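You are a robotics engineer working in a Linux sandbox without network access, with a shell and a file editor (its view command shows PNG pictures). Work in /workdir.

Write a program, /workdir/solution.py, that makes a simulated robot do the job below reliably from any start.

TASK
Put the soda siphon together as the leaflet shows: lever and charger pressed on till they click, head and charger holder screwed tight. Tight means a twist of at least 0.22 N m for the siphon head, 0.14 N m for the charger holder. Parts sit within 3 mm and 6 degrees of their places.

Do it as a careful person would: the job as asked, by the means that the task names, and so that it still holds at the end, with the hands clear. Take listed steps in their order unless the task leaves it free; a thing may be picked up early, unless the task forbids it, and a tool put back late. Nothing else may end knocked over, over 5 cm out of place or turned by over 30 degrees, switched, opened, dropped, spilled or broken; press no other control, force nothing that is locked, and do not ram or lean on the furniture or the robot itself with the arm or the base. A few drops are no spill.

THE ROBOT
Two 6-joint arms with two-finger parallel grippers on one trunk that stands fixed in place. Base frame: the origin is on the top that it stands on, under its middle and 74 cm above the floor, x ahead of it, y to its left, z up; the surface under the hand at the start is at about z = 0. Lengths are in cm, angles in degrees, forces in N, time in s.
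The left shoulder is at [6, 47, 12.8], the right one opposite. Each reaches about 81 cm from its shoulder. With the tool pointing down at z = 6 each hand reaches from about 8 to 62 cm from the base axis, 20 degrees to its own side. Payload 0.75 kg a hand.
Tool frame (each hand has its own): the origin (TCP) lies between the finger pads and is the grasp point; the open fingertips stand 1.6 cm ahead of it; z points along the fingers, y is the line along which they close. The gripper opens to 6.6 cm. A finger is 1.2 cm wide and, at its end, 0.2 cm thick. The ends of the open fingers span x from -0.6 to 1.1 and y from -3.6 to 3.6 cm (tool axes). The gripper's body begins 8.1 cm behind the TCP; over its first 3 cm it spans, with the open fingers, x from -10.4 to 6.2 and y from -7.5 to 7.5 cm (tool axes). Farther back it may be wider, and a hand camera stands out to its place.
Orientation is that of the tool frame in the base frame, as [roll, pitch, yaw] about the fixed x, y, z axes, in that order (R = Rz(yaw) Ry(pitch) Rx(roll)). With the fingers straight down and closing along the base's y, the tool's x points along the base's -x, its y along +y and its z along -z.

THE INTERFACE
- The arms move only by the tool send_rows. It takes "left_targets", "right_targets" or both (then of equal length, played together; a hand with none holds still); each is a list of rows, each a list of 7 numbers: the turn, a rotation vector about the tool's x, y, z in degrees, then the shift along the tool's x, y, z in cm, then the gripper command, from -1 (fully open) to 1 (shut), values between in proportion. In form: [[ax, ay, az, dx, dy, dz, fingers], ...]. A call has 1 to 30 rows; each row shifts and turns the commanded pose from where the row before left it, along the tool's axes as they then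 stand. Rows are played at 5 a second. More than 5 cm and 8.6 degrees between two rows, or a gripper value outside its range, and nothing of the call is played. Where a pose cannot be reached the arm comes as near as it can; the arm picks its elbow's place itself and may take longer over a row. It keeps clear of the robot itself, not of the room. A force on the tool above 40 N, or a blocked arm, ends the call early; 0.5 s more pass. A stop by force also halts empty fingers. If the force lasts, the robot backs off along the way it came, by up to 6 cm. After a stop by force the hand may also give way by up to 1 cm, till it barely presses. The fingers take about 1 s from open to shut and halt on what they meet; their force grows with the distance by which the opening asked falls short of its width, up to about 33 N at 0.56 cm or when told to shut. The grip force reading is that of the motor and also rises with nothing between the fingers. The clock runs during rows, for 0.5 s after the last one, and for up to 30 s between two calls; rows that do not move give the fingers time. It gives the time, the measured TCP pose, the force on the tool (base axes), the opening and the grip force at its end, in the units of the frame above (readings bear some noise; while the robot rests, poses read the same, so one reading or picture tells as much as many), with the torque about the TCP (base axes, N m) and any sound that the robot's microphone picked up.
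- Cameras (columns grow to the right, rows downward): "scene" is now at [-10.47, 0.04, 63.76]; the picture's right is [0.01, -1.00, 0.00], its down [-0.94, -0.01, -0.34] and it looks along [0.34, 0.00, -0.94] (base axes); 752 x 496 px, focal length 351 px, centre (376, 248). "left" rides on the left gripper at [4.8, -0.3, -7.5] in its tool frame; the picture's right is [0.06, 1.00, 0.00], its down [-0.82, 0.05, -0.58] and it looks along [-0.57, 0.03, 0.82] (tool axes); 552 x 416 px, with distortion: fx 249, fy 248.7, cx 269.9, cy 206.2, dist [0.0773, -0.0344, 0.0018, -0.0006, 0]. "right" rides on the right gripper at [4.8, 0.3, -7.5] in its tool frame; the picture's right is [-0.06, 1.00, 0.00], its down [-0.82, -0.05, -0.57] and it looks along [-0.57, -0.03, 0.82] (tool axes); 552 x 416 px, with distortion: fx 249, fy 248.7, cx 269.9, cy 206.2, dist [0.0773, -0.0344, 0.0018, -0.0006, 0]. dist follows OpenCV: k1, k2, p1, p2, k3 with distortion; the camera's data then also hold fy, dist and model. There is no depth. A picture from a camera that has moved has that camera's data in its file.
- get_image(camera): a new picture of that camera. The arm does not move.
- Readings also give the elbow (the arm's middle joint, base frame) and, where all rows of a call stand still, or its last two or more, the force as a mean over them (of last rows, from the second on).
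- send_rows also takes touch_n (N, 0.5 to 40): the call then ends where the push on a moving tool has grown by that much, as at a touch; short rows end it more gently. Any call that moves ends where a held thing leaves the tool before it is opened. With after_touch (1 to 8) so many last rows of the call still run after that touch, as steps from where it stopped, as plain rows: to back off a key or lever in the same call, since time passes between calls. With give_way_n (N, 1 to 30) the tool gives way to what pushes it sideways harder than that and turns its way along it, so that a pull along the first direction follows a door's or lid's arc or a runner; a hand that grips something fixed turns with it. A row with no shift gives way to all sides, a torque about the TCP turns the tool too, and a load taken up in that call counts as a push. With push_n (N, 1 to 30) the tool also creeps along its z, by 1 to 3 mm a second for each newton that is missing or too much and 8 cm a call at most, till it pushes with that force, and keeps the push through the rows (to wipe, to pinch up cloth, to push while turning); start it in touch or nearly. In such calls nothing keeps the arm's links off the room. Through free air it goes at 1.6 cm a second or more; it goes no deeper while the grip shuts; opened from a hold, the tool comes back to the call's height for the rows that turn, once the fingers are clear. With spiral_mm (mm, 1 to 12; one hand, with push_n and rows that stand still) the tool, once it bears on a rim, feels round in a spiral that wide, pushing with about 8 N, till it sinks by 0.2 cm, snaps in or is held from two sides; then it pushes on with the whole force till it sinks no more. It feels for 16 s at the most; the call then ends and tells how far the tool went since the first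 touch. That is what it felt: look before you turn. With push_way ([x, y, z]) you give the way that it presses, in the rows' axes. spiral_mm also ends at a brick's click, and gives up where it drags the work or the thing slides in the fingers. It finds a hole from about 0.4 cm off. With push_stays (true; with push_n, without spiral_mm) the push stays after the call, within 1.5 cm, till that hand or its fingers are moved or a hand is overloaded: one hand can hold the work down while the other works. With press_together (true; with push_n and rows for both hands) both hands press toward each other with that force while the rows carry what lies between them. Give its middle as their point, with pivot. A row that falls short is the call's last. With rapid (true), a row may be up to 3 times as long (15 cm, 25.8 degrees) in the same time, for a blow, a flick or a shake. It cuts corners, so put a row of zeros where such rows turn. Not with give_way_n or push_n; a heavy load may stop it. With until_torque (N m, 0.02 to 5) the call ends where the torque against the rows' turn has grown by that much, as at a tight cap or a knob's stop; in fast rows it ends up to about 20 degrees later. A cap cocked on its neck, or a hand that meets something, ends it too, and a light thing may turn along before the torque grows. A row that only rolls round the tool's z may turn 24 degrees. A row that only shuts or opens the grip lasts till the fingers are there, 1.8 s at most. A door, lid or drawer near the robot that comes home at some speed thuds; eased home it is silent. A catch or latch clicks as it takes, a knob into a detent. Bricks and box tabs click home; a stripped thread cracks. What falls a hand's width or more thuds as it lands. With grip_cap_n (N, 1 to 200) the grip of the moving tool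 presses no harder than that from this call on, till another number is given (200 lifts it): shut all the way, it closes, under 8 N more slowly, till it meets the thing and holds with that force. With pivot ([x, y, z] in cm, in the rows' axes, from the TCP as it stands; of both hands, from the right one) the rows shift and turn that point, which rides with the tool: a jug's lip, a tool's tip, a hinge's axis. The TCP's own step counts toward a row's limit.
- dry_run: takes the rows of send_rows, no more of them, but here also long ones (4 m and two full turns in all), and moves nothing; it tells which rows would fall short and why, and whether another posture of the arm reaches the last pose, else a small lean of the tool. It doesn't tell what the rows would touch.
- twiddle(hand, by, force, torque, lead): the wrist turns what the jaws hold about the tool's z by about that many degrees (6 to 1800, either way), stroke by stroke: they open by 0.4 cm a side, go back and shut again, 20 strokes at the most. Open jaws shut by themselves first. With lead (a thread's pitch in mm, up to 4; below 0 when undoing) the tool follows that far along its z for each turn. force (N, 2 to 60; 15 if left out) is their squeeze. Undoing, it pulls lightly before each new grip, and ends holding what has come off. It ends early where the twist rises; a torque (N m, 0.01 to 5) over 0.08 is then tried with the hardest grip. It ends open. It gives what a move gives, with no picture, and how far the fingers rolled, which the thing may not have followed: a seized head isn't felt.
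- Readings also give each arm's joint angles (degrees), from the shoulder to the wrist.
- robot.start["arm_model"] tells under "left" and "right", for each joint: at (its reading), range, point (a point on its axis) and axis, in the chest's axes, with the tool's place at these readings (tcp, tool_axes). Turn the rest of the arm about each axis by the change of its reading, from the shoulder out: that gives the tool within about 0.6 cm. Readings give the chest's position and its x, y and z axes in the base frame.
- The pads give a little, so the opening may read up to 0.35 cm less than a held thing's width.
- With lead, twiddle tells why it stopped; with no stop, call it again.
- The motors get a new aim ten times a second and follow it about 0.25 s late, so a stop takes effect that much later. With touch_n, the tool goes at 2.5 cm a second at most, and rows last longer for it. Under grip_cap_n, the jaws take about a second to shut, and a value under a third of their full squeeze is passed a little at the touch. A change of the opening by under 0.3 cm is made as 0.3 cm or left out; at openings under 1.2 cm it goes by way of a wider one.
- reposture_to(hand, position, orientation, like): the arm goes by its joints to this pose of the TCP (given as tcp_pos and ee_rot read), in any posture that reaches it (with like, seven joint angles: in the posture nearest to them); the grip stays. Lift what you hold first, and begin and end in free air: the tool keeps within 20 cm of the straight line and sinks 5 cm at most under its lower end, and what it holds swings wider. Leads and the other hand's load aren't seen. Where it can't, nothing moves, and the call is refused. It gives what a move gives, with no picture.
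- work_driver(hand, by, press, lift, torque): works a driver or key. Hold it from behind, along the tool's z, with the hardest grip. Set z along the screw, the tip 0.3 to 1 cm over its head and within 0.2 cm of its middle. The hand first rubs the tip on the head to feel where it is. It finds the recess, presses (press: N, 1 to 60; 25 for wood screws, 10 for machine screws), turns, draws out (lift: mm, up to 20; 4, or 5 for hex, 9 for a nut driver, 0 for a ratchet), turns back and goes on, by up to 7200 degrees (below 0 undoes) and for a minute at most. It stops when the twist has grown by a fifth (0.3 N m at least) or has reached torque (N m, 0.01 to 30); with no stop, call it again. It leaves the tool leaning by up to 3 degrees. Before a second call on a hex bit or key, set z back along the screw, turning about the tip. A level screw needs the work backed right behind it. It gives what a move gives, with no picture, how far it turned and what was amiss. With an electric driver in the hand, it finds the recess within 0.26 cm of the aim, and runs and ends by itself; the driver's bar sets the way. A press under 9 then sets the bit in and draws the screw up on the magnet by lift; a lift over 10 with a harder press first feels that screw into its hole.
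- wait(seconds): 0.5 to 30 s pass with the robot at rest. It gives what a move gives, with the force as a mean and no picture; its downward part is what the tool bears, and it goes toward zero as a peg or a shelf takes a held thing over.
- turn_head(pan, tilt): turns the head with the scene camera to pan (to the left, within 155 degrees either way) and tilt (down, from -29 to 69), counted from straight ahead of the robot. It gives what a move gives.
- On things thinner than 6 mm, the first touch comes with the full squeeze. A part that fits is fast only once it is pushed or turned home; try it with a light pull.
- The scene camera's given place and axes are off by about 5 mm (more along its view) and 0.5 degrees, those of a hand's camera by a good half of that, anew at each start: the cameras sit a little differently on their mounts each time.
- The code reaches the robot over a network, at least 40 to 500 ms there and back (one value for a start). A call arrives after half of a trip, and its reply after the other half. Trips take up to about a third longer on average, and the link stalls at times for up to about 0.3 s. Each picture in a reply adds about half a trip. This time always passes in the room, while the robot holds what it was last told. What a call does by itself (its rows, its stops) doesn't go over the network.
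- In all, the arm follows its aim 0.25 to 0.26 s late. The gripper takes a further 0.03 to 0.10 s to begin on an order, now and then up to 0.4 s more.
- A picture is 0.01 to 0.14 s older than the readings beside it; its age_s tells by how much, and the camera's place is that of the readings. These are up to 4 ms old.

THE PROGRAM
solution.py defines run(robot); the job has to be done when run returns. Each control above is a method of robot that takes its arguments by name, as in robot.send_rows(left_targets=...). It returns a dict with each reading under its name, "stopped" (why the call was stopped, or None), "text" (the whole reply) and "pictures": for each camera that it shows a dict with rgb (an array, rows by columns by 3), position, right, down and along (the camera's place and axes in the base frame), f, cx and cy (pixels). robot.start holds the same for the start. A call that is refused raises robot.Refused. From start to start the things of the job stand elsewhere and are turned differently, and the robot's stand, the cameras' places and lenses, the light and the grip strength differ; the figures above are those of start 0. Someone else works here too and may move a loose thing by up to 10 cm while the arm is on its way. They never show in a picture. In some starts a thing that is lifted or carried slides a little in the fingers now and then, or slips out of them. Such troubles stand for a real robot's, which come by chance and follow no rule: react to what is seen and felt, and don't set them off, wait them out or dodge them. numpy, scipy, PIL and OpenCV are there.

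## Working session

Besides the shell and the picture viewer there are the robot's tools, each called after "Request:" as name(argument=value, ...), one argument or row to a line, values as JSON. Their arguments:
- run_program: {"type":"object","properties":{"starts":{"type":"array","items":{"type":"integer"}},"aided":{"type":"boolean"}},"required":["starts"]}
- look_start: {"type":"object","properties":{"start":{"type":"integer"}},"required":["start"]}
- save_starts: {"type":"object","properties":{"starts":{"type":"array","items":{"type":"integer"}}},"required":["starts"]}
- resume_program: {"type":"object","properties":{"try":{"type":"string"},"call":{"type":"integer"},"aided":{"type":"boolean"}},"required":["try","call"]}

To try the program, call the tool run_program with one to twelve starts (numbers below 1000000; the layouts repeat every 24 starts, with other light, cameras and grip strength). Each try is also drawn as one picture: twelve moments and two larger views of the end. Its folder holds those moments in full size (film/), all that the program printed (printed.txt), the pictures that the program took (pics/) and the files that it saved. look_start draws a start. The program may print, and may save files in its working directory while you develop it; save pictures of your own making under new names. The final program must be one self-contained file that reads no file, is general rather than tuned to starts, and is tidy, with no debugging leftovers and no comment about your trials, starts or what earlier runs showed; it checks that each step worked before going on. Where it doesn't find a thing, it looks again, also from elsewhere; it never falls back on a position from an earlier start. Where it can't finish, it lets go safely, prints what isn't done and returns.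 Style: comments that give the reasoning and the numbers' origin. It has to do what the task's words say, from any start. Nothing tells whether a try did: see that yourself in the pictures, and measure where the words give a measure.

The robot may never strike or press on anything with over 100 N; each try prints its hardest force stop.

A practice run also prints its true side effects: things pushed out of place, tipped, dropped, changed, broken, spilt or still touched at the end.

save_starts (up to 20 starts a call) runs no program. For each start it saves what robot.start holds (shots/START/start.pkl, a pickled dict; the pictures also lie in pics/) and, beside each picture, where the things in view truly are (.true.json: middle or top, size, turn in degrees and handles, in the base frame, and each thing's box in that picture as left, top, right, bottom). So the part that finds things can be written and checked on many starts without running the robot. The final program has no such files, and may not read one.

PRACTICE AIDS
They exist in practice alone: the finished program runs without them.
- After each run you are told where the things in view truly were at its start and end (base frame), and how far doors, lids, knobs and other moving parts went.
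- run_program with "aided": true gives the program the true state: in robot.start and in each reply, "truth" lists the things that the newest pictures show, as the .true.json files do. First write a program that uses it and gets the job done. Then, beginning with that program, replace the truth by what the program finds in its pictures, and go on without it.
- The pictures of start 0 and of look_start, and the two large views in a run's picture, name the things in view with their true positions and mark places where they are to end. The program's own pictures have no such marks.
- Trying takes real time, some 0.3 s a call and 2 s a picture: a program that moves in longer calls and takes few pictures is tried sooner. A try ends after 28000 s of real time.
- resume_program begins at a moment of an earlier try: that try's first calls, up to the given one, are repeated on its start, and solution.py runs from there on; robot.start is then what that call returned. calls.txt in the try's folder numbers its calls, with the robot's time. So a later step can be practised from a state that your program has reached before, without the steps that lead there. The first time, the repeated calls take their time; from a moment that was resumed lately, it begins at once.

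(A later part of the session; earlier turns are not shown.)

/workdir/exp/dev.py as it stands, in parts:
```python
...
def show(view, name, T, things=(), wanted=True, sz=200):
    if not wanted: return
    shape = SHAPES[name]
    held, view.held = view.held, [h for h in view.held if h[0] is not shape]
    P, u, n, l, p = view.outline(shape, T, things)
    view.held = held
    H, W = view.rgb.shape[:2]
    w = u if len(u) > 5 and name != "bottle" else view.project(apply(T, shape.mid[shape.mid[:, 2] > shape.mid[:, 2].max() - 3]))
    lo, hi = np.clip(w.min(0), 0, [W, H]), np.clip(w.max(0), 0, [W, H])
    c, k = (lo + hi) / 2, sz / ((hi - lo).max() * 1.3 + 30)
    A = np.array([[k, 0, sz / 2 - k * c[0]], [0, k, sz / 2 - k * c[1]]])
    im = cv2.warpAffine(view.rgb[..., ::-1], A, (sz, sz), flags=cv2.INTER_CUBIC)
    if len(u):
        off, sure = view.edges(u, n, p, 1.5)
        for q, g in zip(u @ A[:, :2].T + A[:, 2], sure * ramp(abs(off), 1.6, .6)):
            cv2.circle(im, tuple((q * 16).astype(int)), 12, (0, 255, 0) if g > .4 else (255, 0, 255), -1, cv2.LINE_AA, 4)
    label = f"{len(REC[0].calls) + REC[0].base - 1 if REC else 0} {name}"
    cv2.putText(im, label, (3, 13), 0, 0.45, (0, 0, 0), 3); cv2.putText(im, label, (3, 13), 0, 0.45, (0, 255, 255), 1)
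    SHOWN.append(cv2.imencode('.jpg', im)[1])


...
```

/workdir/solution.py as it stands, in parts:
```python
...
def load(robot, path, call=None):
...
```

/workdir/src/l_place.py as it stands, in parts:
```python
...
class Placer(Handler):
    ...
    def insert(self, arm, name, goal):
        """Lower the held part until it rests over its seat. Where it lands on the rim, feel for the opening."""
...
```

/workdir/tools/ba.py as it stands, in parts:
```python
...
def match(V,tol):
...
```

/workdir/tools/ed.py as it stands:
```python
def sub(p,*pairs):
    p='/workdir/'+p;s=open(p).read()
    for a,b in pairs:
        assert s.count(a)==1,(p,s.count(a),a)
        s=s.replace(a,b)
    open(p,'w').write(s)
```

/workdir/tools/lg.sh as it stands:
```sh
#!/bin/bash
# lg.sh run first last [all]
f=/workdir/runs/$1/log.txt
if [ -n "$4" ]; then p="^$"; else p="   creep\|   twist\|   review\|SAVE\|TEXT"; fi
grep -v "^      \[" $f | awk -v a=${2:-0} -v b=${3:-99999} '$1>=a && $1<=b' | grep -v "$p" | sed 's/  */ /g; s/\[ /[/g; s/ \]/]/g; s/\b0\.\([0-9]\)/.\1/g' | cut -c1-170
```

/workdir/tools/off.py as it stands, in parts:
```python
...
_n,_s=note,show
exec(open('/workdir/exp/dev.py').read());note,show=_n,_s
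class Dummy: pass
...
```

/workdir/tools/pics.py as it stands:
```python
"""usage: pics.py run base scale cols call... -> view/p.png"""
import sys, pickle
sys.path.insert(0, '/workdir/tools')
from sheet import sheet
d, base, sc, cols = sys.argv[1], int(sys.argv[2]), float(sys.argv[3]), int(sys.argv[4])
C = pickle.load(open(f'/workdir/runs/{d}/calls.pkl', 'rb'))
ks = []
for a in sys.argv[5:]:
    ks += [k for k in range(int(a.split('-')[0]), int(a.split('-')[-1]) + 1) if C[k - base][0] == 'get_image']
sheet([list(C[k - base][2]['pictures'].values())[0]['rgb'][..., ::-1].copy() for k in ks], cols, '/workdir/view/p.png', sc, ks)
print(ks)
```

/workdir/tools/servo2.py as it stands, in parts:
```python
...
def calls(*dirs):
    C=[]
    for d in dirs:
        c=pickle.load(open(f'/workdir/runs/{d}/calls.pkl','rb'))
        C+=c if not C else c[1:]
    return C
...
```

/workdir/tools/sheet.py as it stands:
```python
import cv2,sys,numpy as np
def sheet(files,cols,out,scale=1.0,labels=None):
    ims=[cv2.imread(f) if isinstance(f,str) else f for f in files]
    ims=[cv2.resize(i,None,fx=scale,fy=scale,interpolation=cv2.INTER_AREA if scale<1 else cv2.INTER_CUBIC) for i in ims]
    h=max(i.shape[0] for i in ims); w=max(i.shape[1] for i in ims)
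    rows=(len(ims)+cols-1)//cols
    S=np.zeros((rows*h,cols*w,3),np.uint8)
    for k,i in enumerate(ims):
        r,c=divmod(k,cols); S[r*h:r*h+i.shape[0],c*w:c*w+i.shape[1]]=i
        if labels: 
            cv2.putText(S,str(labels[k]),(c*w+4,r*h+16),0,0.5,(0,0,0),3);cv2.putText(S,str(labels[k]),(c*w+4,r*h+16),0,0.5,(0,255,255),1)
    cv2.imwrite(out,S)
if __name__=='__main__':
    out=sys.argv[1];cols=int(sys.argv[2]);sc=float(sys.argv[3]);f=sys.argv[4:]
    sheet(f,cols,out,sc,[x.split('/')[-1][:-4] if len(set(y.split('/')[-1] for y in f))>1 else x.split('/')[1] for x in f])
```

View /workdir/runs/037_start30/film.png

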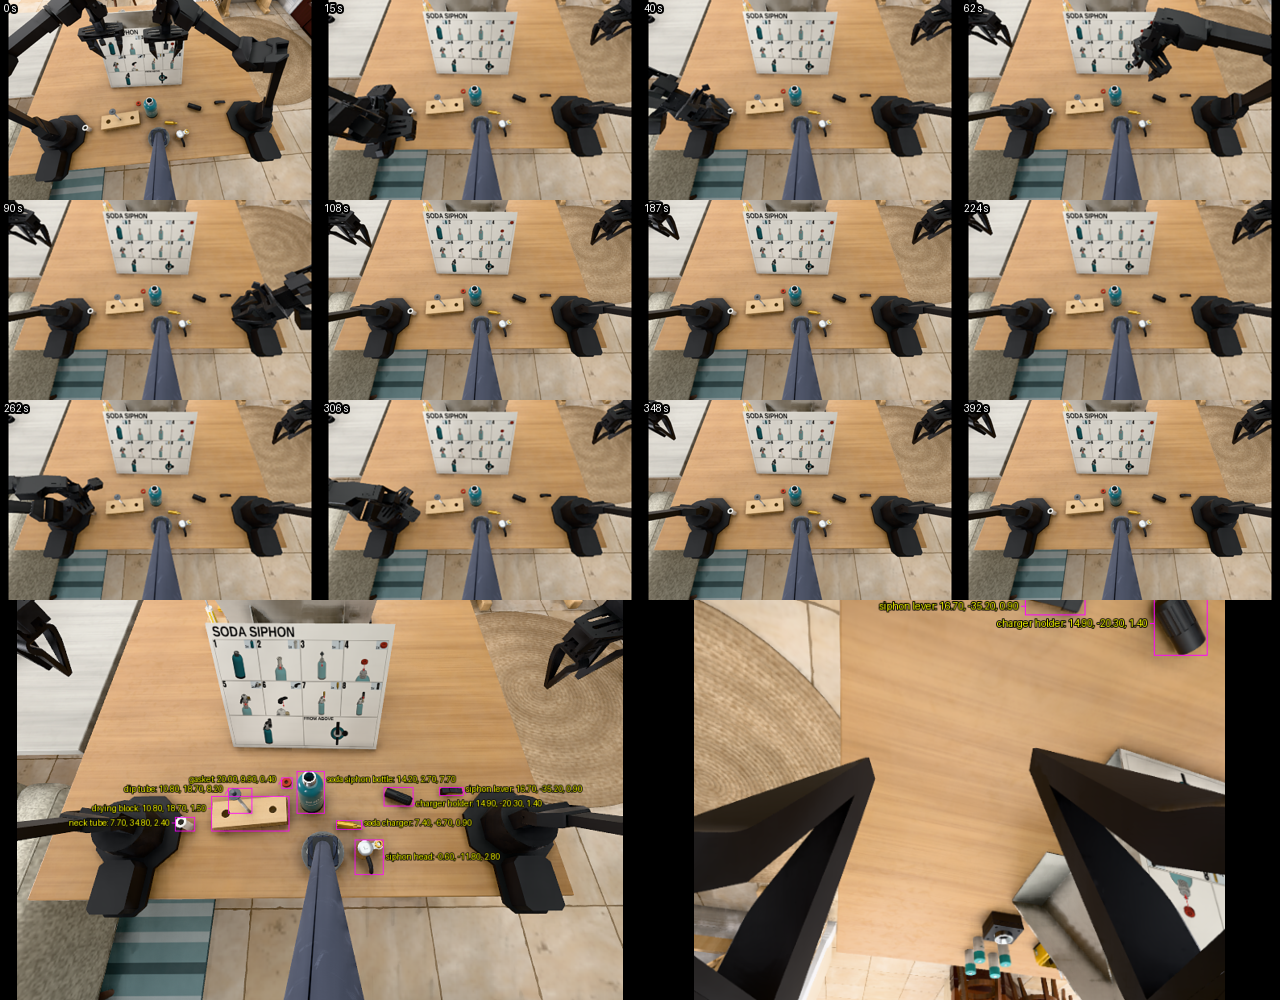

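```bash
cd /workdir; python3 - <<'E'
import pickle,numpy as np
C=pickle.load(open('/workdir/runs/037_start30/calls.pkl','rb'))
for k in (72,76,90,105,133,163,202): r=C[k][2];print(k,r['left_tcp_pos'],r['left_ee_rot'],r['left_joint angles'],r['left_force'])
print([ (j['range']) for j in C[0][2]['arm_model']['left']['joints']] if 'joints' in C[0][2]['arm_model']['left'] else C[0][2]['arm_model']['left'])
import glob
for d in sorted(glob.glob('runs/037*')):
    C=pickle.load(open(d+'/calls.pkl','rb'))
    Q=np.array([c[2][h+'_joint angles'] for c in C if 'left_joint angles' in c[2] for h in('left','right')])
    print(d[-2:],Q.min(0)[[0,1,3,4,5,6]],Q.max(0)[[0,1,3,4,5,6]])
E
grep -rl "dry_run" exp/ runs/*/solution.py | head
```

```text
72 [7.23, 33.93, 9.99] [178.1, -8.8, 53.1] [94.3, -36.0, 0.0, 147.2, -6.6, 75.3, -30.7] [-2.8, -1.6, 6.4]
76 [7.55, 33.45, 8.98] [177.9, -8.5, 53.1] [93.0, -34.1, 0.0, 148.2, -6.8, 72.0, -31.6] [0.9, 2.3, 7.3]
90 [7.53, 33.54, 8.69] [178.0, -8.7, 53.1] [93.1, -33.8, 0.0, 148.7, -6.9, 71.4, -31.5] [0.3, 3.3, 3.3]
105 [7.88, 34.14, 9.94] [177.2, -1.4, 52.9] [86.4, -42.6, 0.0, 150.1, -3.2, 71.7, -39.9] [0.3, 5.5, 6.4]
133 [8.38, 34.2, 6.54] [178.2, -5.6, 127.7] [78.2, -32.2, 0.0, 152.1, 0.9, 66.0, 25.4] [-0.5, 3.7, 5.2]
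163 [7.6, 33.56, 8.64] [177.9, -8.6, 53.1] [92.9, -33.9, 0.0, 148.8, -6.9, 71.2, -31.6] [-1.0, 1.4, 5.5]
202 [8.33, 34.12, 6.33] [178.1, -5.6, 127.5] [78.5, -31.7, 0.0, 152.3, 0.8, 65.3, 25.4] [-0.1, 2.8, 3.0]
{'at': [50.42, 9.52, 0.0, 70.7, -0.03, 100.38, 50.34], 'range': [[-175.0, 175.0], [-104.0, 70.0], [0.0, 0.0], [2.0, 178.0], [-175.0, 175.0], [-105.0, 126.0], [-175.0, 175.0]], 'point': [[6.0, 47.0, -4.8], [6.0, 47.0, 0.0], [6.0, 47.0, 0.0], [12.9, 38.65, 28.61], [25.46, 23.46, 32.0], [31.74, 15.86, 33.7], [31.68, 15.95, 23.23]], 'axis': [[0.0, 0.0, -1.0], [0.7707, 0.6372, 0.0], [0.0, 0.0, 0.0], [0.7707, 0.6372, 0.0], [-0.6279, 0.7595, -0.1699], [0.7707, 0.6372, 0.0006], [0.0062, -0.0084, 0.9999]], 'slides': [False, False, False, False, False, False, False], 'tcp': [31.63, 16.03, 13.73], 'tool_axes': [[-1.0, 0.0005, 0.0054], [0.0005, 1.0, 0.0084], [-0.0054, 0.0084, -1.0]]}
24 [   5.9  -49.2   41.3  -34.4   44.5 -148.4] [118.4  48.5 140.  106.  112.9 133.6]
25 [   0.   -49.4   38.9  -69.6  -70.7 -169.6] [118.   52.1 144.1  79.6 111.3 164.6]
26 [   0.   -49.3   50.4 -100.8  -73.1 -173.3] [139.2  46.9 154.4  87.9 117.6 138.7]
27 [ 1.000e-01 -4.920e+01  4.430e+01 -7.990e+01 -6.380e+01 -1.713e+02] [131.   46.5 146.8  40.5 113.5 159.5]
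28 [   7.6  -49.2   56.4  -37.4   43.6 -150.5] [118.4  42.9 142.7  24.1 104.2 138.5]
29 [   6.4  -49.2   32.4  -50.6  -64.2 -163.3] [117.5  37.3 154.5  92.4 114.9 171.4]
30 [   7.7  -49.1   42.3  -34.7   45.  -148.2] [117.9  28.4 152.3  24.2 114.3 134.1]
31 [ 1.000e-01 -4.920e+01  3.530e+01 -4.940e+01 -7.450e+01 -1.728e+02] [117.7  39.9 158.   85.6 113.3 155.6]
32 [   5.   -49.1   40.2  -90.5  -75.4 -169.6] [117.6  35.6 154.8  82.8 120.6 159.9]
33 [  -0.7  -49.3   34.7  -77.4  -71.3 -170.3] [143.   42.  152.8  90.8 108.9 158.8]
exp/b2.py
runs/006_start3/solution.py
runs/007_start11/solution.py
runs/007_start13/solution.py
runs/007_start21/solution.py
runs/008_start11/solution.py
runs/008_start13/solution.py
runs/008_start3/solution.py
runs/009_start11/solution.py
runs/009_start3/solution.py
```

```bash
cd /workdir; grep -n -B3 -A6 "dry_run" exp/b2.py | cut -c1-200 | head -50; grep -h -i "short\|posture" runs/00[6-9]*/printed.txt | sed 's/[0-9.]\+/N/g' | cut -c1-260 | sort | uniq -c | sort -rn | head -8
```

```text
75-            if np.abs(fk(q2,h)[0]-p).max()>.01 or (q2<LO+5).any() or (q2>HI-5).any() or abs(q2-q).max()>16 or q2[2]<20: return False
76-            q=q2
77-        if len(poses)>30: return False
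78:        return s.r.dry_run(**{h+'_targets':s.rows(h,poses)})['text'].startswith('every')
79-    def play(s,h,poses,**kw):
80-        for i in range(0,len(poses),30):
81-            s.last=s.r.send_rows(**{h+'_targets':s.rows(h,poses[i:i+30])},**kw); s.cmd[h]=poses[i:i+30][-1]
82-            if s.last['stopped']: print(s.last['stopped'])
83-    def move(s,h,p,R,**kw): s.play(h,s.line(h,p,R),**kw)
      2 DRY [N, -N, N] N {'stopped': None, 'text': "right hand would fall short: row N, N (row N: the arm would meet the robot's body; short by N cm and N degrees; no clear posture reaches the last pose from here)", 'right hand would fall short': "row N, N (row N: the
      1 DRY [N, N, N] N {'stopped': None, 'text': 'right hand would fall short: row N, N, N, N, N, N (row N: the arm is stretched; short by N cm and N degrees; no clear posture reaches the last pose from here)', 'right hand would fall short': 'row N, N, N, N, N, N (ro
```

```bash
cd /workdir; export OMP_NUM_THREADS=1 OPENBLAS_NUM_THREADS=1; tools/lg.sh 037_start24 253 349 all | grep -v "review\|SAVE" | cut -c1-110 | head -60; python3 tools/pics.py 037_start24 0 0.6 4 256 258 273 275 296 298 322 324 331 332-344
```

```text
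253 STEP screw head 530.50
253 steady 4.48 right [66.92 42.6 93.54 99.92 79.17 -135.4]
256 flank 66 [-2.8 4.8]
258 flank 65 [-3.9 4.]
260 creep [-.78 .3 -.23] .00 [-.19 -.12 .65] -9.30
261 creep [-.39 .22 -.06] .00 [-.34 -.11 .61] -11.49
262 creep [-.04 .13 .13] .00 [-.07 -.2 .6] -3.37
263 creep [.06 .1 .17] .00 [-.05 -.12 .51] -4.64
264 held 5.42 33.30
264 SETBACK the fingers are not round the bottle
270 STEP screw head 569.40
270 steady 4.50 right [66.92 42.6 93.54 99.92 79.17 -135.4]
273 flank 56 [-1.9 4.7]
275 flank 55 [-3.2 3.4]
277 creep [-.9 .45 -.05] .02 [.05 -.05 .57] .23
278 creep [-.72 .38 -.09] .11 [-.06 -.12 .58] -5.38
279 creep [-.72 .36 -.08] .37 [-.06 -.13 .6] -4.29
280 creep [-.7 .36 -.08] .63 [-.07 -.12 .57] -5.32
281 creep [-.7 .34 -.07] .89 [-.08 -.11 .56] -4.89
282 creep [-.7 .34 -.07] 1.15 [-.08 -.11 .58] -5.64
283 creep [-.7 .33 -.08] 1.41 [-.08 -.11 .59] -6.53
284 creep [-.71 .3 -.08] 1.68 [-.07 -.07 .64] -6.28
285 creep [-.71 .3 -.07] 1.94 [-.07 -.06 .62] -5.90
286 creep [-.7 .3 -.07] 2.20 [-.06 -.07 .64] -7.19
287 held 5.54 32.90
287 SETBACK the fingers are not round the bottle
293 STEP screw head 612.60
293 steady 4.56 right [66.92 42.6 93.54 99.92 79.17 -135.4]
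296 flank 55 [-1.5 4.2]
298 flank 60 [-2.9 3.6]
300 creep [-1.92 1.05 -.28] .00 [-.08 -.12 -.23] -6.33
301 creep [-1.53 .93 -.16] .00 [-.29 -.08 -.24] -8.51
302 creep [-1.15 .74 -.13] .00 [-.6 .03 .08] -14.87
303 creep [-1.02 .69 -.08] .14 [-.64 .06 .22] -15.07
304 creep [-1.01 .69 -.06] .41 [-.61 .05 .22] -14.56
305 creep [-1.02 .7 -.03] .68 [-.55 .03 .25] -15.24
306 creep [-1. .64 .01] .90 [-.45 -.01 .45] -13.08
307 creep [-.99 .64 .03] 1.17 [-.43 -.01 .44] -13.07
308 creep [-.99 .64 .04] 1.44 [-.42 -.02 .45] -12.13
309 creep [-.99 .64 .06] 1.71 [-.38 -.07 .49] -12.66
310 creep [-.96 .66 .06] 1.96 [-.37 -.08 .45] -11.31
311 creep [-.96 .66 .08] 2.23 [-.35 -.08 .45] -11.87
312 held 5.38 32.80
312 SETBACK the fingers are not round the bottle
313 TEXT ['stopped in row 4 (right hand): the held thing left the tool; the commanded pose is now the measured
313 SETBACK the right arm was stopped: stopped in row 4 (right hand): the held thing left the tool; the comman
319 STEP screw head 660.90
319 steady 4.97 right [66.34 46.1 79.6 83.01 80.16 -122.69]
322 flank 56 [-2.2 3.3]
324 flank 56 [-2.8 2.7]
326 creep [-.57 .39 -.11] .00 [.34 .05 -.14] -.48
327 creep [-.28 .22 -.1] .00 [.32 .07 -.11] .10
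328 creep [-.02 .02 -.01] .00 [.33 .05 -.05] .47
329 held 6.04 32.80
329 reach down head left .34 145.00 [93.7 -1.7 93.43 .79 88.01 119.47]
331 sighted head .23 [-.63 .22 -.03 0. -0. 7.43]
331 SETBACK the bottle is not where it was
345 sighted head .42 [.02 .9 .21 0. 0. 4.18]
345 STEP screw head 722.10
345 reach down head left .34 110.00 [95.71 -2.1 93.5 .79 88.33 95.66]
[256, 258, 273, 275, 296, 298, 322, 324, 331, 336, 338, 341, 343]
```

View /workdir/view/p.png

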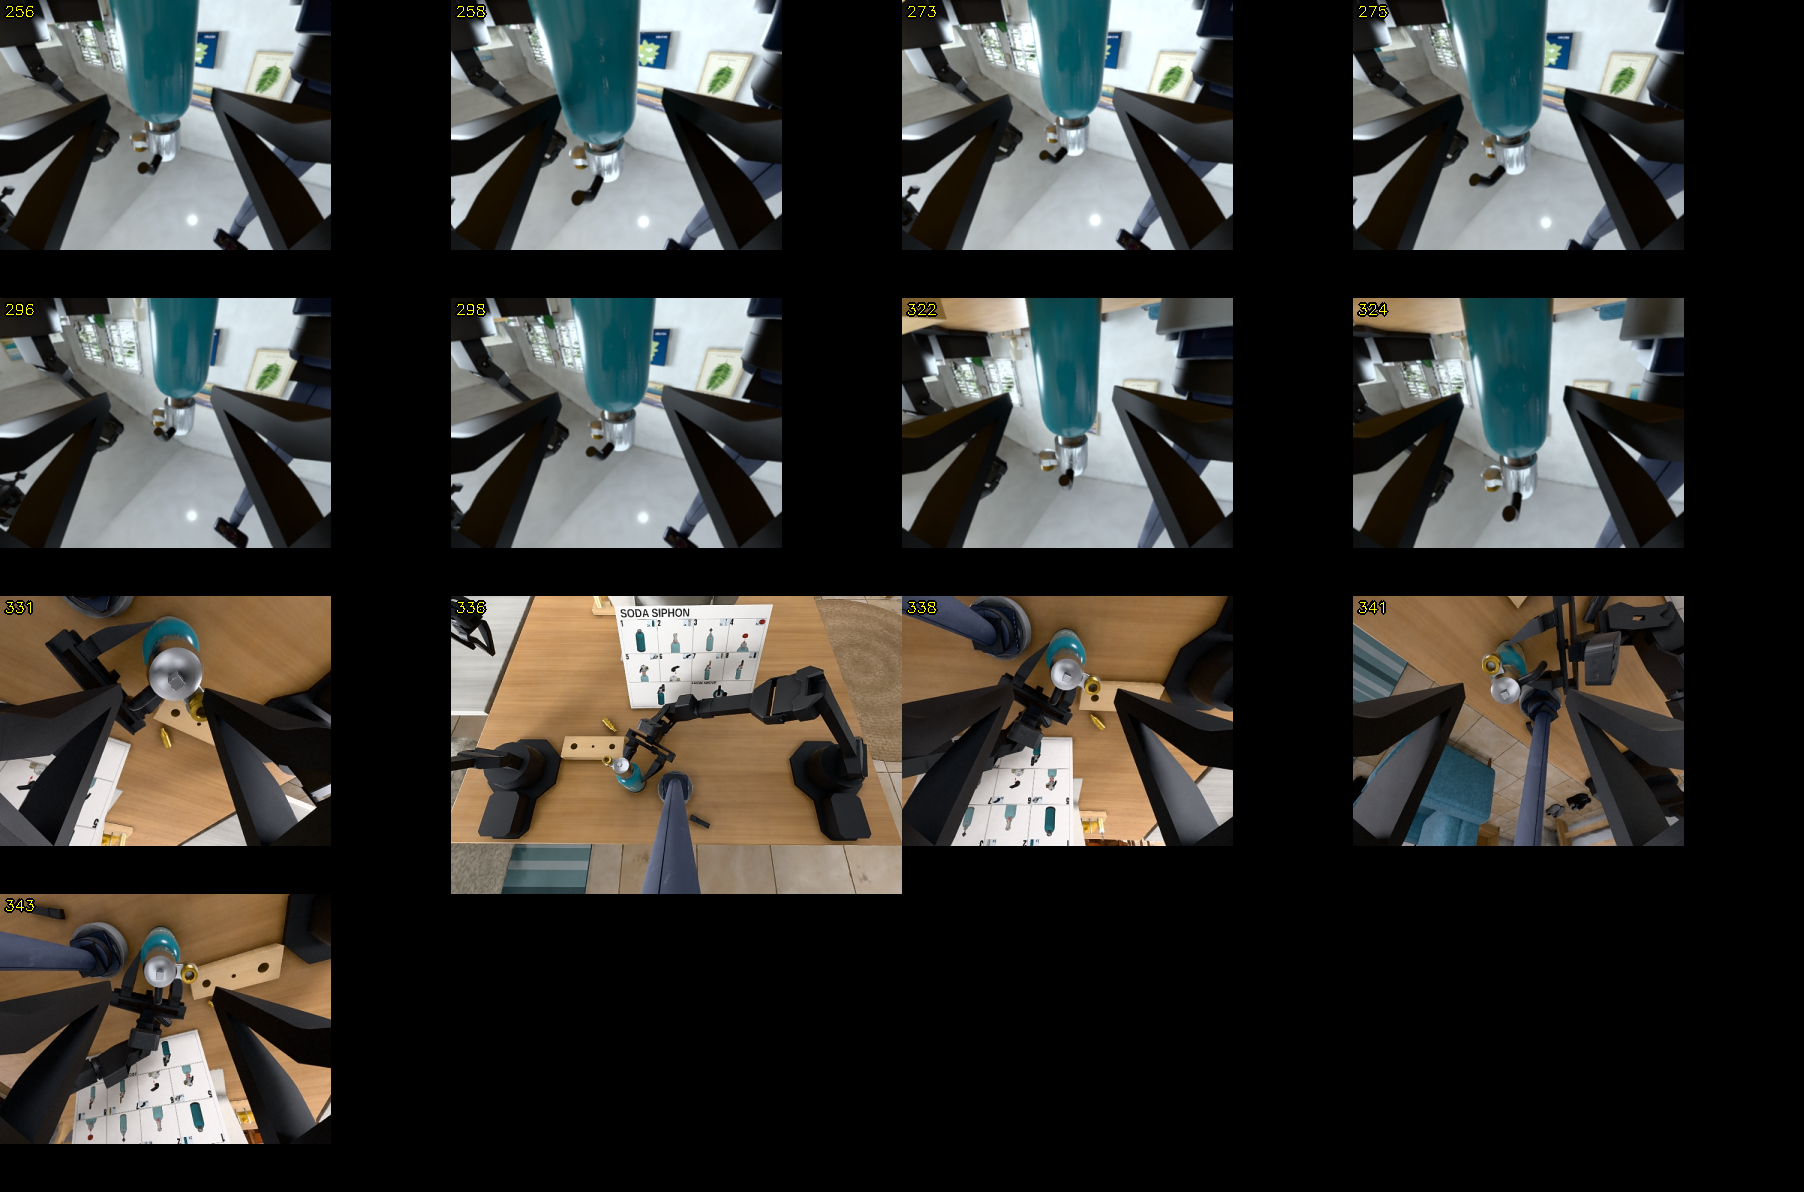

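```bash
cd /workdir; export OMP_NUM_THREADS=1 OPENBLAS_NUM_THREADS=1; n=$(grep "STEP place head" runs/037_start28/log.txt | head -1 | awk '{print $1}'); tools/lg.sh 037_start28 $n $((n+110)) | head -40; echo; n=$(grep "STEP place holder" runs/037_start26/log.txt | head -1 | awk '{print $1}'); tools/lg.sh 037_start26 $n 999 | head -60
```

```text
189 STEP place head 381.70
189 outlook 
189 take head 1.36 left [74.08 40.11 56.33 -1.18 82.6 21.2] [-0. 0. -1.] (-.14, .14, 2.2)
192 sighted head .89 [-0. -.01 .02 -0. 0. .03]
194 sighted head .86 [0. -.01 .03 -0. 0. .04]
200 grip head 3.91 25.20
203 in hand head .61 .61 [-.08 -.09 -.24 .61 -.73 -.06]
203 vantages [[2.5, 5.0, -5.0], [2.5, -2.5, .0]] [113.69 155.24]
205 in hand head .61 .60 [.01 -.03 -0. .42 .06 .07]
207 in hand head .64 .64 [-0. -.01 -0. .13 -.01 -.01]
208 sighted gasket .71 [.04 .1 -.23 0. -0. -0.]
221 lowered head [0. 0. 0.] .58 [.05 .15 .58 -.45 -.14 .39]
222 in hand head .62 .63 [-.03 .01 .01 -.08 -.52 -.13]
226 seated head .04 [-.07 -.13 .42 2.31 -1.96 3.59]
226 SETBACK the head is not seen on its seat
237 seated head .08 [.16 -.02 .11 1.37 2.42 -1.55]
237 find head .07 [19.5 19.1 0.] [-0. -0. 1.]
288 seated head .08 [.1 .04 .76 -.24 -1.63 -13.95]
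288 find head .00 False False
288 SETBACK the head is nowhere to be seen
298 seated head .08 [.17 -.05 .14 .93 2.08 -1.47]
298 find head .08 [19.46 19.05 .01] [0. -0. 1.]

612 STEP place holder 1199.00
616 take holder 2.35 right [86.89 -22.74 146.03 14.31 62.44 -107.78] [.97 -0. -.26] (0, 0, 4.6)
619 sighted holder .78 [-.03 .06 -.04 -0. -0. 0.]
621 sighted holder .79 [-.03 -0. -.01 -0. -0. -.1]
637 SETBACK the fingers met something on their way round the holder
643 STEP place holder 1258.50
643 take holder 2.50 right [78.01 -18.88 145.47 20.71 65.2 -119.93] [.92 -0. -.38] (0, 0, 4.6)
646 sighted holder .75 [-.01 -.2 -.05 0. -0. -.05]
648 sighted holder .71 [-.05 -.01 -.04 -0. 0. .01]
669 SETBACK the fingers met something on their way round the holder
675 STEP place holder 1310.50
675 take holder 3.01 right [97.48 -24.86 146.58 6.54 60.19 -93.21] [.99 -0. -.13] (0, 0, 4.6)
678 sighted holder .80 [.08 .02 .03 -0. -0. -.03]
680 sighted holder .79 [.01 -.02 .01 -0. -0. .08]
716 grip holder 2.52 32.20
720 in hand holder .69 .69 [.15 -.06 -.08 -.01 -1.22 .03]
720 vantages [[.0, 2.5, .0], [.0, -2.5, 2.5]] [314.32 34.83]
722 in hand holder .72 .72 [0. 0. -0. -.09 -.01 -.04]
724 in hand holder .67 .68 [-.01 -0. .01 -.07 -.11 .05]
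725 sighted head .73 [-.02 -.03 -0. -0. 0. -.24]
725 charger top .67 [.01 -.02 -.01 .4 -1.4 0.]
742 lowered holder [0. 0. 0.] 5.45 [-.04 -.01 5.45 -.22 .04 .25]
743 in hand holder .69 .69 [.02 .01 -.01 -.06 .19 .03]
757 lowered holder [0. 0. 0.] .58 [-.01 -.07 .58 -.12 .16 .14]
761 seated holder .11 [.04 -.04 .33 -.19 -.01 -0.]
761 SETBACK the holder is not seen on its seat
773 seated holder .13 [.23 -.21 .84 1.83 .1 0.]
773 find holder .26 [-16.05 26.57 1.13] [1. -0. -0.]
818 seated holder .13 [.23 -.24 .87 1.13 .38 0.]
818 find holder .00 False False
818 SETBACK the holder is nowhere to be seen
828 seated holder .12 [.19 -.11 .72 -1.92 3.95 -0.]
828 find holder .27 [-15.96 26.51 1.24] [1. 0. -0.]
873 seated holder .11 [.22 -.1 .62 -1.51 3.41 0.]
873 find holder .00 False False
873 SETBACK the holder is nowhere to be seen
883 seated holder .09 [-.11 -.1 .75 1.56 .1 0.]
883 find holder .32 [-9.81 25.69 1.31] [-0. 1. 0.]
883 STEP place holder 1721.20
883 take holder 3.21 left [139.19 -19.91 141.83 -8.84 55.49 52.48] [.99 -0. -.13] (0, 0, 4.6)
885 sighted holder .01 [.17 -0. -0. -0. -0. -1.15]
885 SETBACK the holder is not where it was
896 seated holder .04 [-.03 -.02 .34 .54 -.48 -0.]
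896 find holder .26 [-24.14 -28.84 1.43] [-.99 .1 0.]
943 seated holder .16 [0. -.21 .26 4.18 -.77 0.]
943 find holder .09 [-24.28 -32.94 1.48] [-.98 -.22 0.]
943 SETBACK the holder is nowhere to be seen
```

```bash
cd /workdir; export OMP_NUM_THREADS=1 OPENBLAS_NUM_THREADS=1; cat > tools/both.py <<'E'
"""usage: both.py run:first-last ... -> view/shown.png (the marked crops whose log lines are in that range of calls)"""
import sys,pickle,cv2,numpy as np,re
out=[]
for a in sys.argv[1:]:
    run,r=a.split(':');lo,hi=int(r.split('-')[0]),int(r.split('-')[-1])
    ims=pickle.load(open(f'/workdir/runs/{run}/shown.pkl','rb'))
    if isinstance(ims[0],tuple): ks=[k for k,b in ims];ims=[b for k,b in ims]
    else:
        ks=[int(l.split()[0]) for l in open(f'/workdir/runs/{run}/log.txt') if re.match(r' *\d+ (sighted|seated|in hand)',l)]
        ks=[k for k in ks if k>56];ks=ks if len(ks)==len(ims) else ks+[9999]*len(ims)
    out+=[cv2.imdecode(b,1) for k,b in zip(ks,ims) if lo<=k<=hi]
cols=min(8,len(out));out+=[out[0]*0]*(-len(out)%cols)
cv2.imwrite('/workdir/view/shown.png',np.vstack([np.hstack(out[i:i+cols]) for i in range(0,len(out),cols)]))
E
python3 - <<'E'
import sys;sys.path.insert(0,'tools')
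from ed import sub
sub('exp/dev.py',("SHOWN.append(cv2.imencode('.jpg', im)[1])","SHOWN.append((int(label.split()[0]), cv2.imencode('.jpg', im)[1]))"))
E
python3 tools/both.py 037_start28:200-290 037_start26:720-775; python3 tools/pics.py 037_start26 0 0.7 4 761-773; cp view/p.png view/p1.png;  python3 tools/pics.py 037_start28 0 0.7 4 226-237; python3 -c "
import cv2,numpy as np
a=[cv2.imread('/workdir/view/'+f) for f in('shown.png','p.png','p1.png')];w=max(x.shape[1] for x in a)
cv2.imwrite('/workdir/view/x.png',np.vstack([np.pad(x,((0,0),(0,w-x.shape[1]),(0,0))) for x in a[:1]]+[np.pad(x[:347],((0,0),(0,w-x.shape[1]),(0,0))) for x in a[1:]]))"
```

```text
[761, 764, 766, 769, 771, 773]
[226, 228, 230, 233, 235, 237]
```

View /workdir/view/x.png

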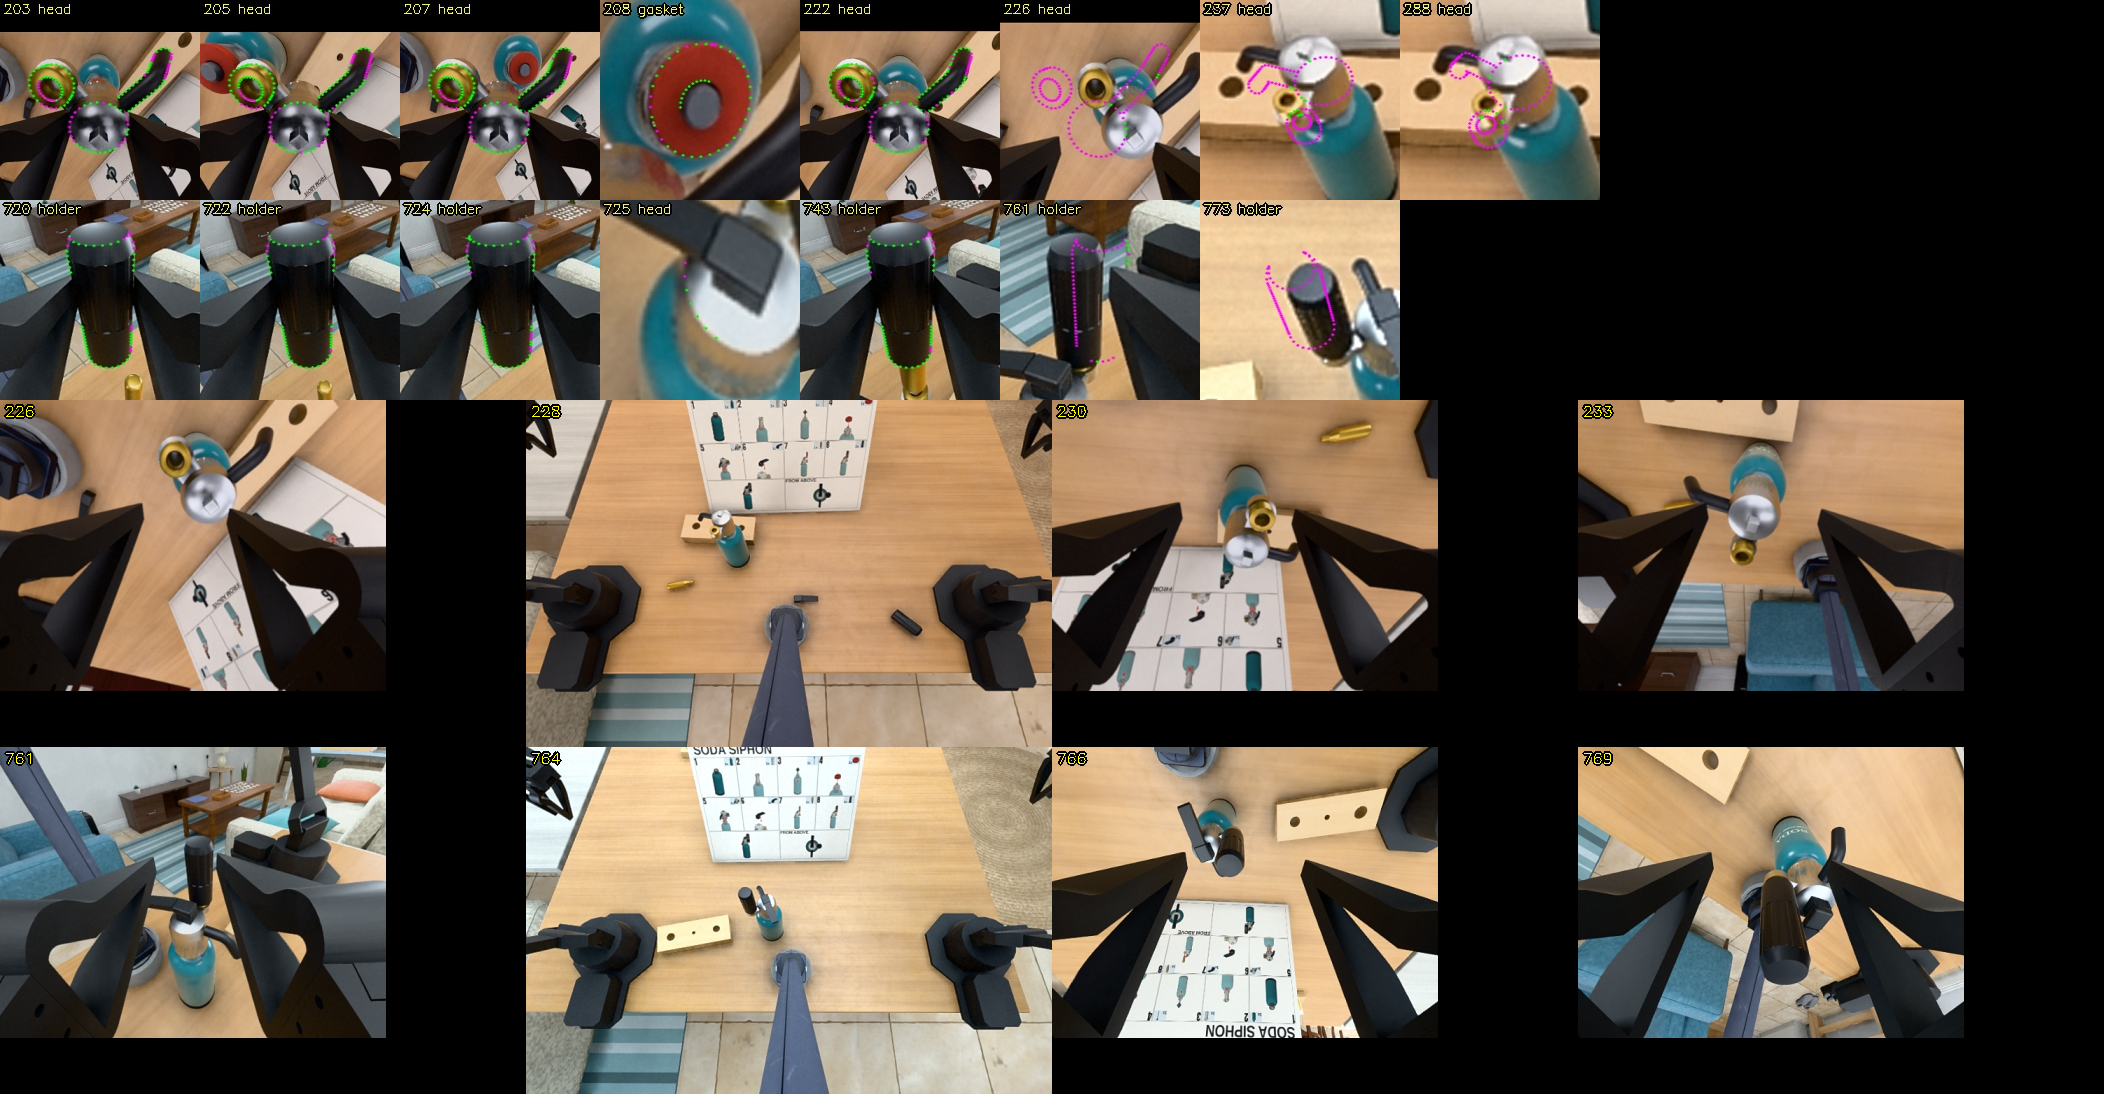

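```bash
cd /workdir; export OMP_NUM_THREADS=1 OPENBLAS_NUM_THREADS=1; cat tools/calls.py; python3 tools/calls.py 037_start28 0 218 226 left | cut -c1-200;  python3 tools/calls.py 037_start26 0 754 761 right | cut -c1-200; python3 - <<'E'
import pickle,numpy as np
np.set_printoptions(precision=2,suppress=True,linewidth=200)
C=pickle.load(open('/workdir/runs/037_start28/calls.pkl','rb'))
for k in (223,224,225): print(k,np.array(C[k][1]['left_targets']))
C=pickle.load(open('/workdir/runs/037_start26/calls.pkl','rb'))
for k in (758,759,760): print(k,np.array(C[k][1]['right_targets']))
E
```

```text
import pickle,sys,numpy as np
np.set_printoptions(precision=2,suppress=True,linewidth=220)
d,base,a,b,h=sys.argv[1],int(sys.argv[2]),int(sys.argv[3]),int(sys.argv[4]),sys.argv[5]
C=pickle.load(open(f'/workdir/runs/{d}/calls.pkl','rb'))
for k in range(a,b+1):
    c=C[k-base];r=c[2]
    if h+'_tcp_pos' in r:
        rows=np.array(c[1].get(h+'_targets',[[0]*7]))
        print(k,len(rows),rows[:,:6].sum(0),round(rows[-1,6],2),r[h+'_tcp_pos'],r[h+'_ee_rot'],'F',r[h+'_force'],'T',r[h+'_torque'],r.get('heard'),r[h+'_gripper_width'],r['stopped'] and r['stopped'][:60])
    else: print(k,c[0])
218 3 [-0.    0.   -0.    0.01 -0.06  0.25] 1.0 [17.35, 11.18, 18.55] [178.3, 1.3, 123.5] F [2.2, -2.8, 4.0] T [0.34, 0.11, -0.04] None 3.91 None
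219 3 [ 0.   -0.   -0.    0.03  0.02  0.25] 1.0 [17.29, 11.18, 18.28] [178.3, 1.4, 123.9] F [1.0, -3.4, 4.1] T [0.24, 0.2, 0.01] None 3.91 None
220 3 [-0.    0.   -0.   -0.02  0.15  0.26] 1.0 [17.26, 11.12, 18.19] [178.4, 1.6, 123.9] F [0.3, -5.4, 7.8] T [0.33, 0.13, -0.04] None 3.91 None
221 3 [ 0.   -0.   -0.    0.04  0.11  0.21] 1.0 [17.4, 11.37, 17.85] [178.1, 1.3, 124.1] F [0.7, -2.5, 5.0] T [0.34, 0.31, 0.03] None 3.91 None
222 get_image
223 1 [ 0.15 -0.28 -0.21  0.04 -0.02 -0.49] 1.0 [17.4, 11.37, 17.85] [178.2, 1.3, 124.1] F [-0.4, -0.1, -2.7] T [-0.34, 0.04, 0.01] None 3.91 None
224 4 [-0.  0. -0.  0. -0.  0.] -0.52 [17.41, 11.38, 17.85] [178.1, 1.2, 124.1] F [-0.4, -0.4, -3.8] T [-0.34, 0.09, -0.01] None 5.02 None
225 8 [ 0.29 -0.93 -0.06 -0.16 -0.   -5.74] -0.52 [17.48, 11.27, 22.84] [178.0, 1.0, 124.3] F [-0.4, -1.1, -7.5] T [-0.38, -0.23, 0.02] None 5.02 None
226 get_image
754 3 [ 0.    0.   -0.   -0.26 -0.09 -0.02] 1.0 [10.41, 9.27, 22.17] [-150.8, -80.2, 111.2] F [-2.7, -1.6, 2.3] T [-0.05, -0.09, -0.06] None 2.52 None
755 3 [ 0.   -0.    0.   -0.26 -0.1  -0.01] 1.0 [10.37, 9.16, 21.93] [-151.6, -80.2, 112.0] F [1.1, 4.4, 3.1] T [-0.11, -0.11, 0.06] None 2.52 None
756 3 [ 0.    0.    0.   -0.25 -0.02  0.01] 1.0 [10.36, 9.1, 21.74] [-151.5, -80.6, 111.9] F [0.8, 6.9, 4.4] T [0.01, -0.16, -0.03] None 2.52 None
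757 3 [-0.    0.    0.   -0.09  0.01  0.02] 1.0 [10.37, 9.05, 21.54] [-150.9, -80.4, 111.3] F [1.4, 4.2, 3.9] T [-0.05, -0.13, 0.04] None 2.52 None
758 1 [ 0.13  0.44 -1.14  3.39 -1.59 -1.48] 1.0 [10.62, 7.84, 22.45] [-147.6, -78.7, 108.0] F [6.1, 18.9, -7.9] T [0.12, -0.03, -0.44] None 2.52 None
759 4 [-0.  0. -0.  0.  0. -0.] -0.08 [10.68, 7.68, 22.29] [-151.7, -78.6, 112.4] F [-3.6, -5.8, -1.4] T [-0.08, -0.24, -0.28] None 3.6 None
760 8 [ 0.41 -1.78  0.02  1.03 -1.27 -6.38] -0.08 [14.62, 3.03, 25.87] [-150.4, -78.8, 111.2] F [7.6, 15.2, -3.2] T [0.02, -0.01, -0.4] None 3.6 None
761 get_image
223 [[ 0.15 -0.28 -0.21  0.04 -0.02 -0.49  1.  ]]
224 [[-0.    0.   -0.    0.   -0.    0.   -0.52]
 [-0.    0.   -0.    0.   -0.    0.   -0.52]
 [-0.    0.   -0.    0.   -0.    0.   -0.52]
 [-0.    0.   -0.    0.   -0.    0.   -0.52]]
225 [[ 0.25 -0.81 -0.04 -0.06  0.01 -1.08 -0.52]
 [ 0.06 -0.2  -0.01  0.    0.01 -0.97 -0.52]
 [ 0.    0.   -0.   -0.03 -0.   -1.25 -0.52]
 [ 0.   -0.   -0.   -0.03 -0.   -1.25 -0.52]
 [ 0.   -0.   -0.   -0.02 -0.   -0.83 -0.52]
 [-0.03  0.09  0.   -0.02 -0.01 -0.36 -0.52]
 [ 0.    0.   -0.    0.   -0.    0.   -0.52]
 [ 0.    0.   -0.    0.   -0.    0.   -0.52]]
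758 [[ 0.13  0.44 -1.14  3.39 -1.59 -1.48  1.  ]]
759 [[-0.    0.   -0.    0.    0.   -0.   -0.08]
 [-0.    0.   -0.    0.    0.   -0.   -0.08]
 [-0.    0.   -0.    0.    0.   -0.   -0.08]
 [-0.    0.   -0.    0.    0.   -0.   -0.08]]
760 [[ 0.44 -1.66  0.33  0.82 -1.06 -1.78 -0.08]
 [-0.04  0.01 -0.41  0.35 -0.19 -0.92 -0.08]
 [ 0.   -0.04  0.04 -0.05 -0.01 -1.23 -0.08]
 [ 0.   -0.04  0.04 -0.05 -0.01 -1.23 -0.08]
 [ 0.   -0.03  0.02 -0.03 -0.01 -0.82 -0.08]
 [ 0.   -0.01  0.01 -0.01 -0.   -0.41 -0.08]
 [ 0.    0.   -0.   -0.   -0.    0.   -0.08]
 [ 0.    0.   -0.   -0.   -0.    0.   -0.08]]
```

```bash
cd /workdir; export OMP_NUM_THREADS=1 OPENBLAS_NUM_THREADS=1; tools/lg.sh 037_start28 208 222 all | cut -c1-100; tools/lg.sh 037_start24 158 169 all | grep -v "review\|SAVE"| cut -c1-100; n=$(grep "STEP place gasket" runs/037_start27/log.txt | head -1 | awk '{print $1}'); tools/lg.sh 037_start27 $n $((n+30)) all | grep -v "review\|SAVE"| cut -c1-100 | head -16; python3 tools/calls.py 037_start24 0 166 170 left | cut -c1-200; cat > tools/pp.py <<'E'
"""usage: pp.py scale cols run:call[,call|a-b] ... -> view/p.png"""
import sys,pickle
sys.path.insert(0,'/workdir/tools')
from sheet import sheet
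ims,labs=[],[]
for a in sys.argv[3:]:
    d,ks=a.split(':');base=int(d.split('@')[1]) if '@' in d else 0;d=d.split('@')[0];C=pickle.load(open(f'/workdir/runs/{d}/calls.pkl','rb'))
    for r in ks.split(','):
        for k in range(int(r.split('-')[0]),int(r.split('-')[-1])+1):
            if C[k-base][0]=='get_image':
                import cv2
                ims.append(cv2.resize(list(C[k-base][2]['pictures'].values())[0]['rgb'][...,::-1].copy(),(552,416)));labs.append(f'{d[-2:]}:{k}')
sheet(ims,int(sys.argv[2]),'/workdir/view/p.png',float(sys.argv[1]),labs)
E
python3 tools/pp.py 0.7 4 037_start28:203,222,226,188 037_start24:161-174
```

```text
208 sighted gasket .71 [.04 .1 -.23 0. -0. -0.]
211 creep [.05 -.05 -1.97] .00 [.09 -.18 .23] -1.86
212 creep [.04 -.01 -1.88] .08 [.21 -.13 .23] -1.78
213 creep [.01 .02 -1.7] .07 [.29 -.09 .22] -1.22
214 creep [.03 .02 -1.5] .04 [.38 -.1 .23] -1.41
215 creep [-.06 .06 -1.34] .04 [.5 -.04 .12] -1.56
216 creep [-.03 -.08 -.96] .00 [.29 -.09 .12] -1.54
217 creep [-.06 -.04 -.83] .04 [.4 -.07 .1] -1.45
218 creep [.01 .04 -.57] .00 [.59 -.01 .23] -1.41
219 creep [.07 .04 -.3] .00 [.6 .08 -.26] -.24
220 creep [.09 .12 -.21] .08 [.81 .13 -.22] 1.68
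221 creep [-.05 -.15 .14] .00 [.45 .14 -.39] -2.06
221 lowered head [0. 0. 0.] .58 [.05 .15 .58 -.45 -.14 .39]
222 in hand head .62 .63 [-.03 .01 .01 -.08 -.52 -.13]
158 STEP place gasket 332.40
158 take gasket 1.82 left [76.49 12.86 104.28 9.28 62.69 88.06] [.13 0. -.99] (0, 0, .45)
160 sighted gasket .89 [-.02 -.04 .09 -0. 0. -0.]
162 sighted gasket .42 [-0. 0. .02 -0. 0. -0.]
164 creep [-.11 -.04 -.72] .00 [.06 -.05 -.05] .61
165 creep [.06 .03 -.45] .00 [.1 -.05 .12] .80
166 creep [.01 .01 -.19] .00 [.07 -.03 .21] .38
167 creep [-.04 -.03 .04] .00 [.08 -.05 .21] .69
168 grip gasket .00 1.70
168 SETBACK the fingers missed the gasket
146 STEP place gasket 313.80
146 take gasket 3.67 right [76.23 8.36 117.49 34.79 53.36 -101.99] [-.5 -0. -.87] (0, 0, .45)
149 sighted gasket .80 [.02 -.02 -.03 -0. -0. 0.]
151 sighted gasket .38 [-.01 .01 -.01 -0. -0. 0.]
153 creep [-.24 .09 -.64] .00 [-.02 -.06 .08] 1.37
154 creep [-.15 .21 -.37] .00 [.06 0. .09] .61
155 creep [-.06 .21 -.04] .00 [.29 -.03 .17] .64
156 creep [-.06 .19 0.] .03 [.3 -.04 .21] 7.23
157 creep [-.07 .18 -.01] .11 [.34 -.03 .21] 11.70
158 grip gasket .00 10.80
158 SETBACK the fingers missed the gasket
175 seated gasket .00 [0. 0. .12 0. 0. 0.]
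175 find gasket .94 [-2.81 -8.56 .02] [0. -0. 1.]
175 STEP place gasket 386.40
175 take gasket 3.74 right [123.44 13.16 109.98 -37.3 63.55 106.58] [-.5 -0. -.87] (0, 0, .45)
166 3 [-0.   -0.   -0.   -0.2  -0.    0.23] -0.18 [11.7, 7.8, 2.11] [-179.8, -8.2, -164.3] F [0.0, -1.7, 5.0] T [0.29, 0.01, -0.06] None 3.86 None
167 3 [ 0.   -0.    0.   -0.03  0.    0.19] -0.18 [11.75, 7.83, 1.87] [-179.8, -8.2, -164.3] F [-0.3, -2.8, 5.9] T [0.29, 0.01, -0.06] None 3.86 None
168 4 [ 0.  0. -0. -0. -0.  0.] 1.0 [11.76, 7.84, 1.79] [-179.8, -8.4, -164.2] F [-1.6, 0.8, 5.5] T [-0.22, -0.16, 0.01] None 0.0 None
169 4 [ 1.18  0.25  0.15  0.16 -0.4  -0.77] 1.0 [11.71, 7.82, 1.8] [-179.8, -8.5, -164.3] F [1.1, -3.9, -1.5] T [0.12, -0.03, -0.05] None 0.0 None
170 4 [-0. -0. -0.  0. -0.  0.] 1.0 [11.75, 7.82, 1.8] [-179.7, -8.4, -164.4] F [0.6, -5.0, 0.0] T [0.25, 0.15, -0.02] None 0.0 None
```

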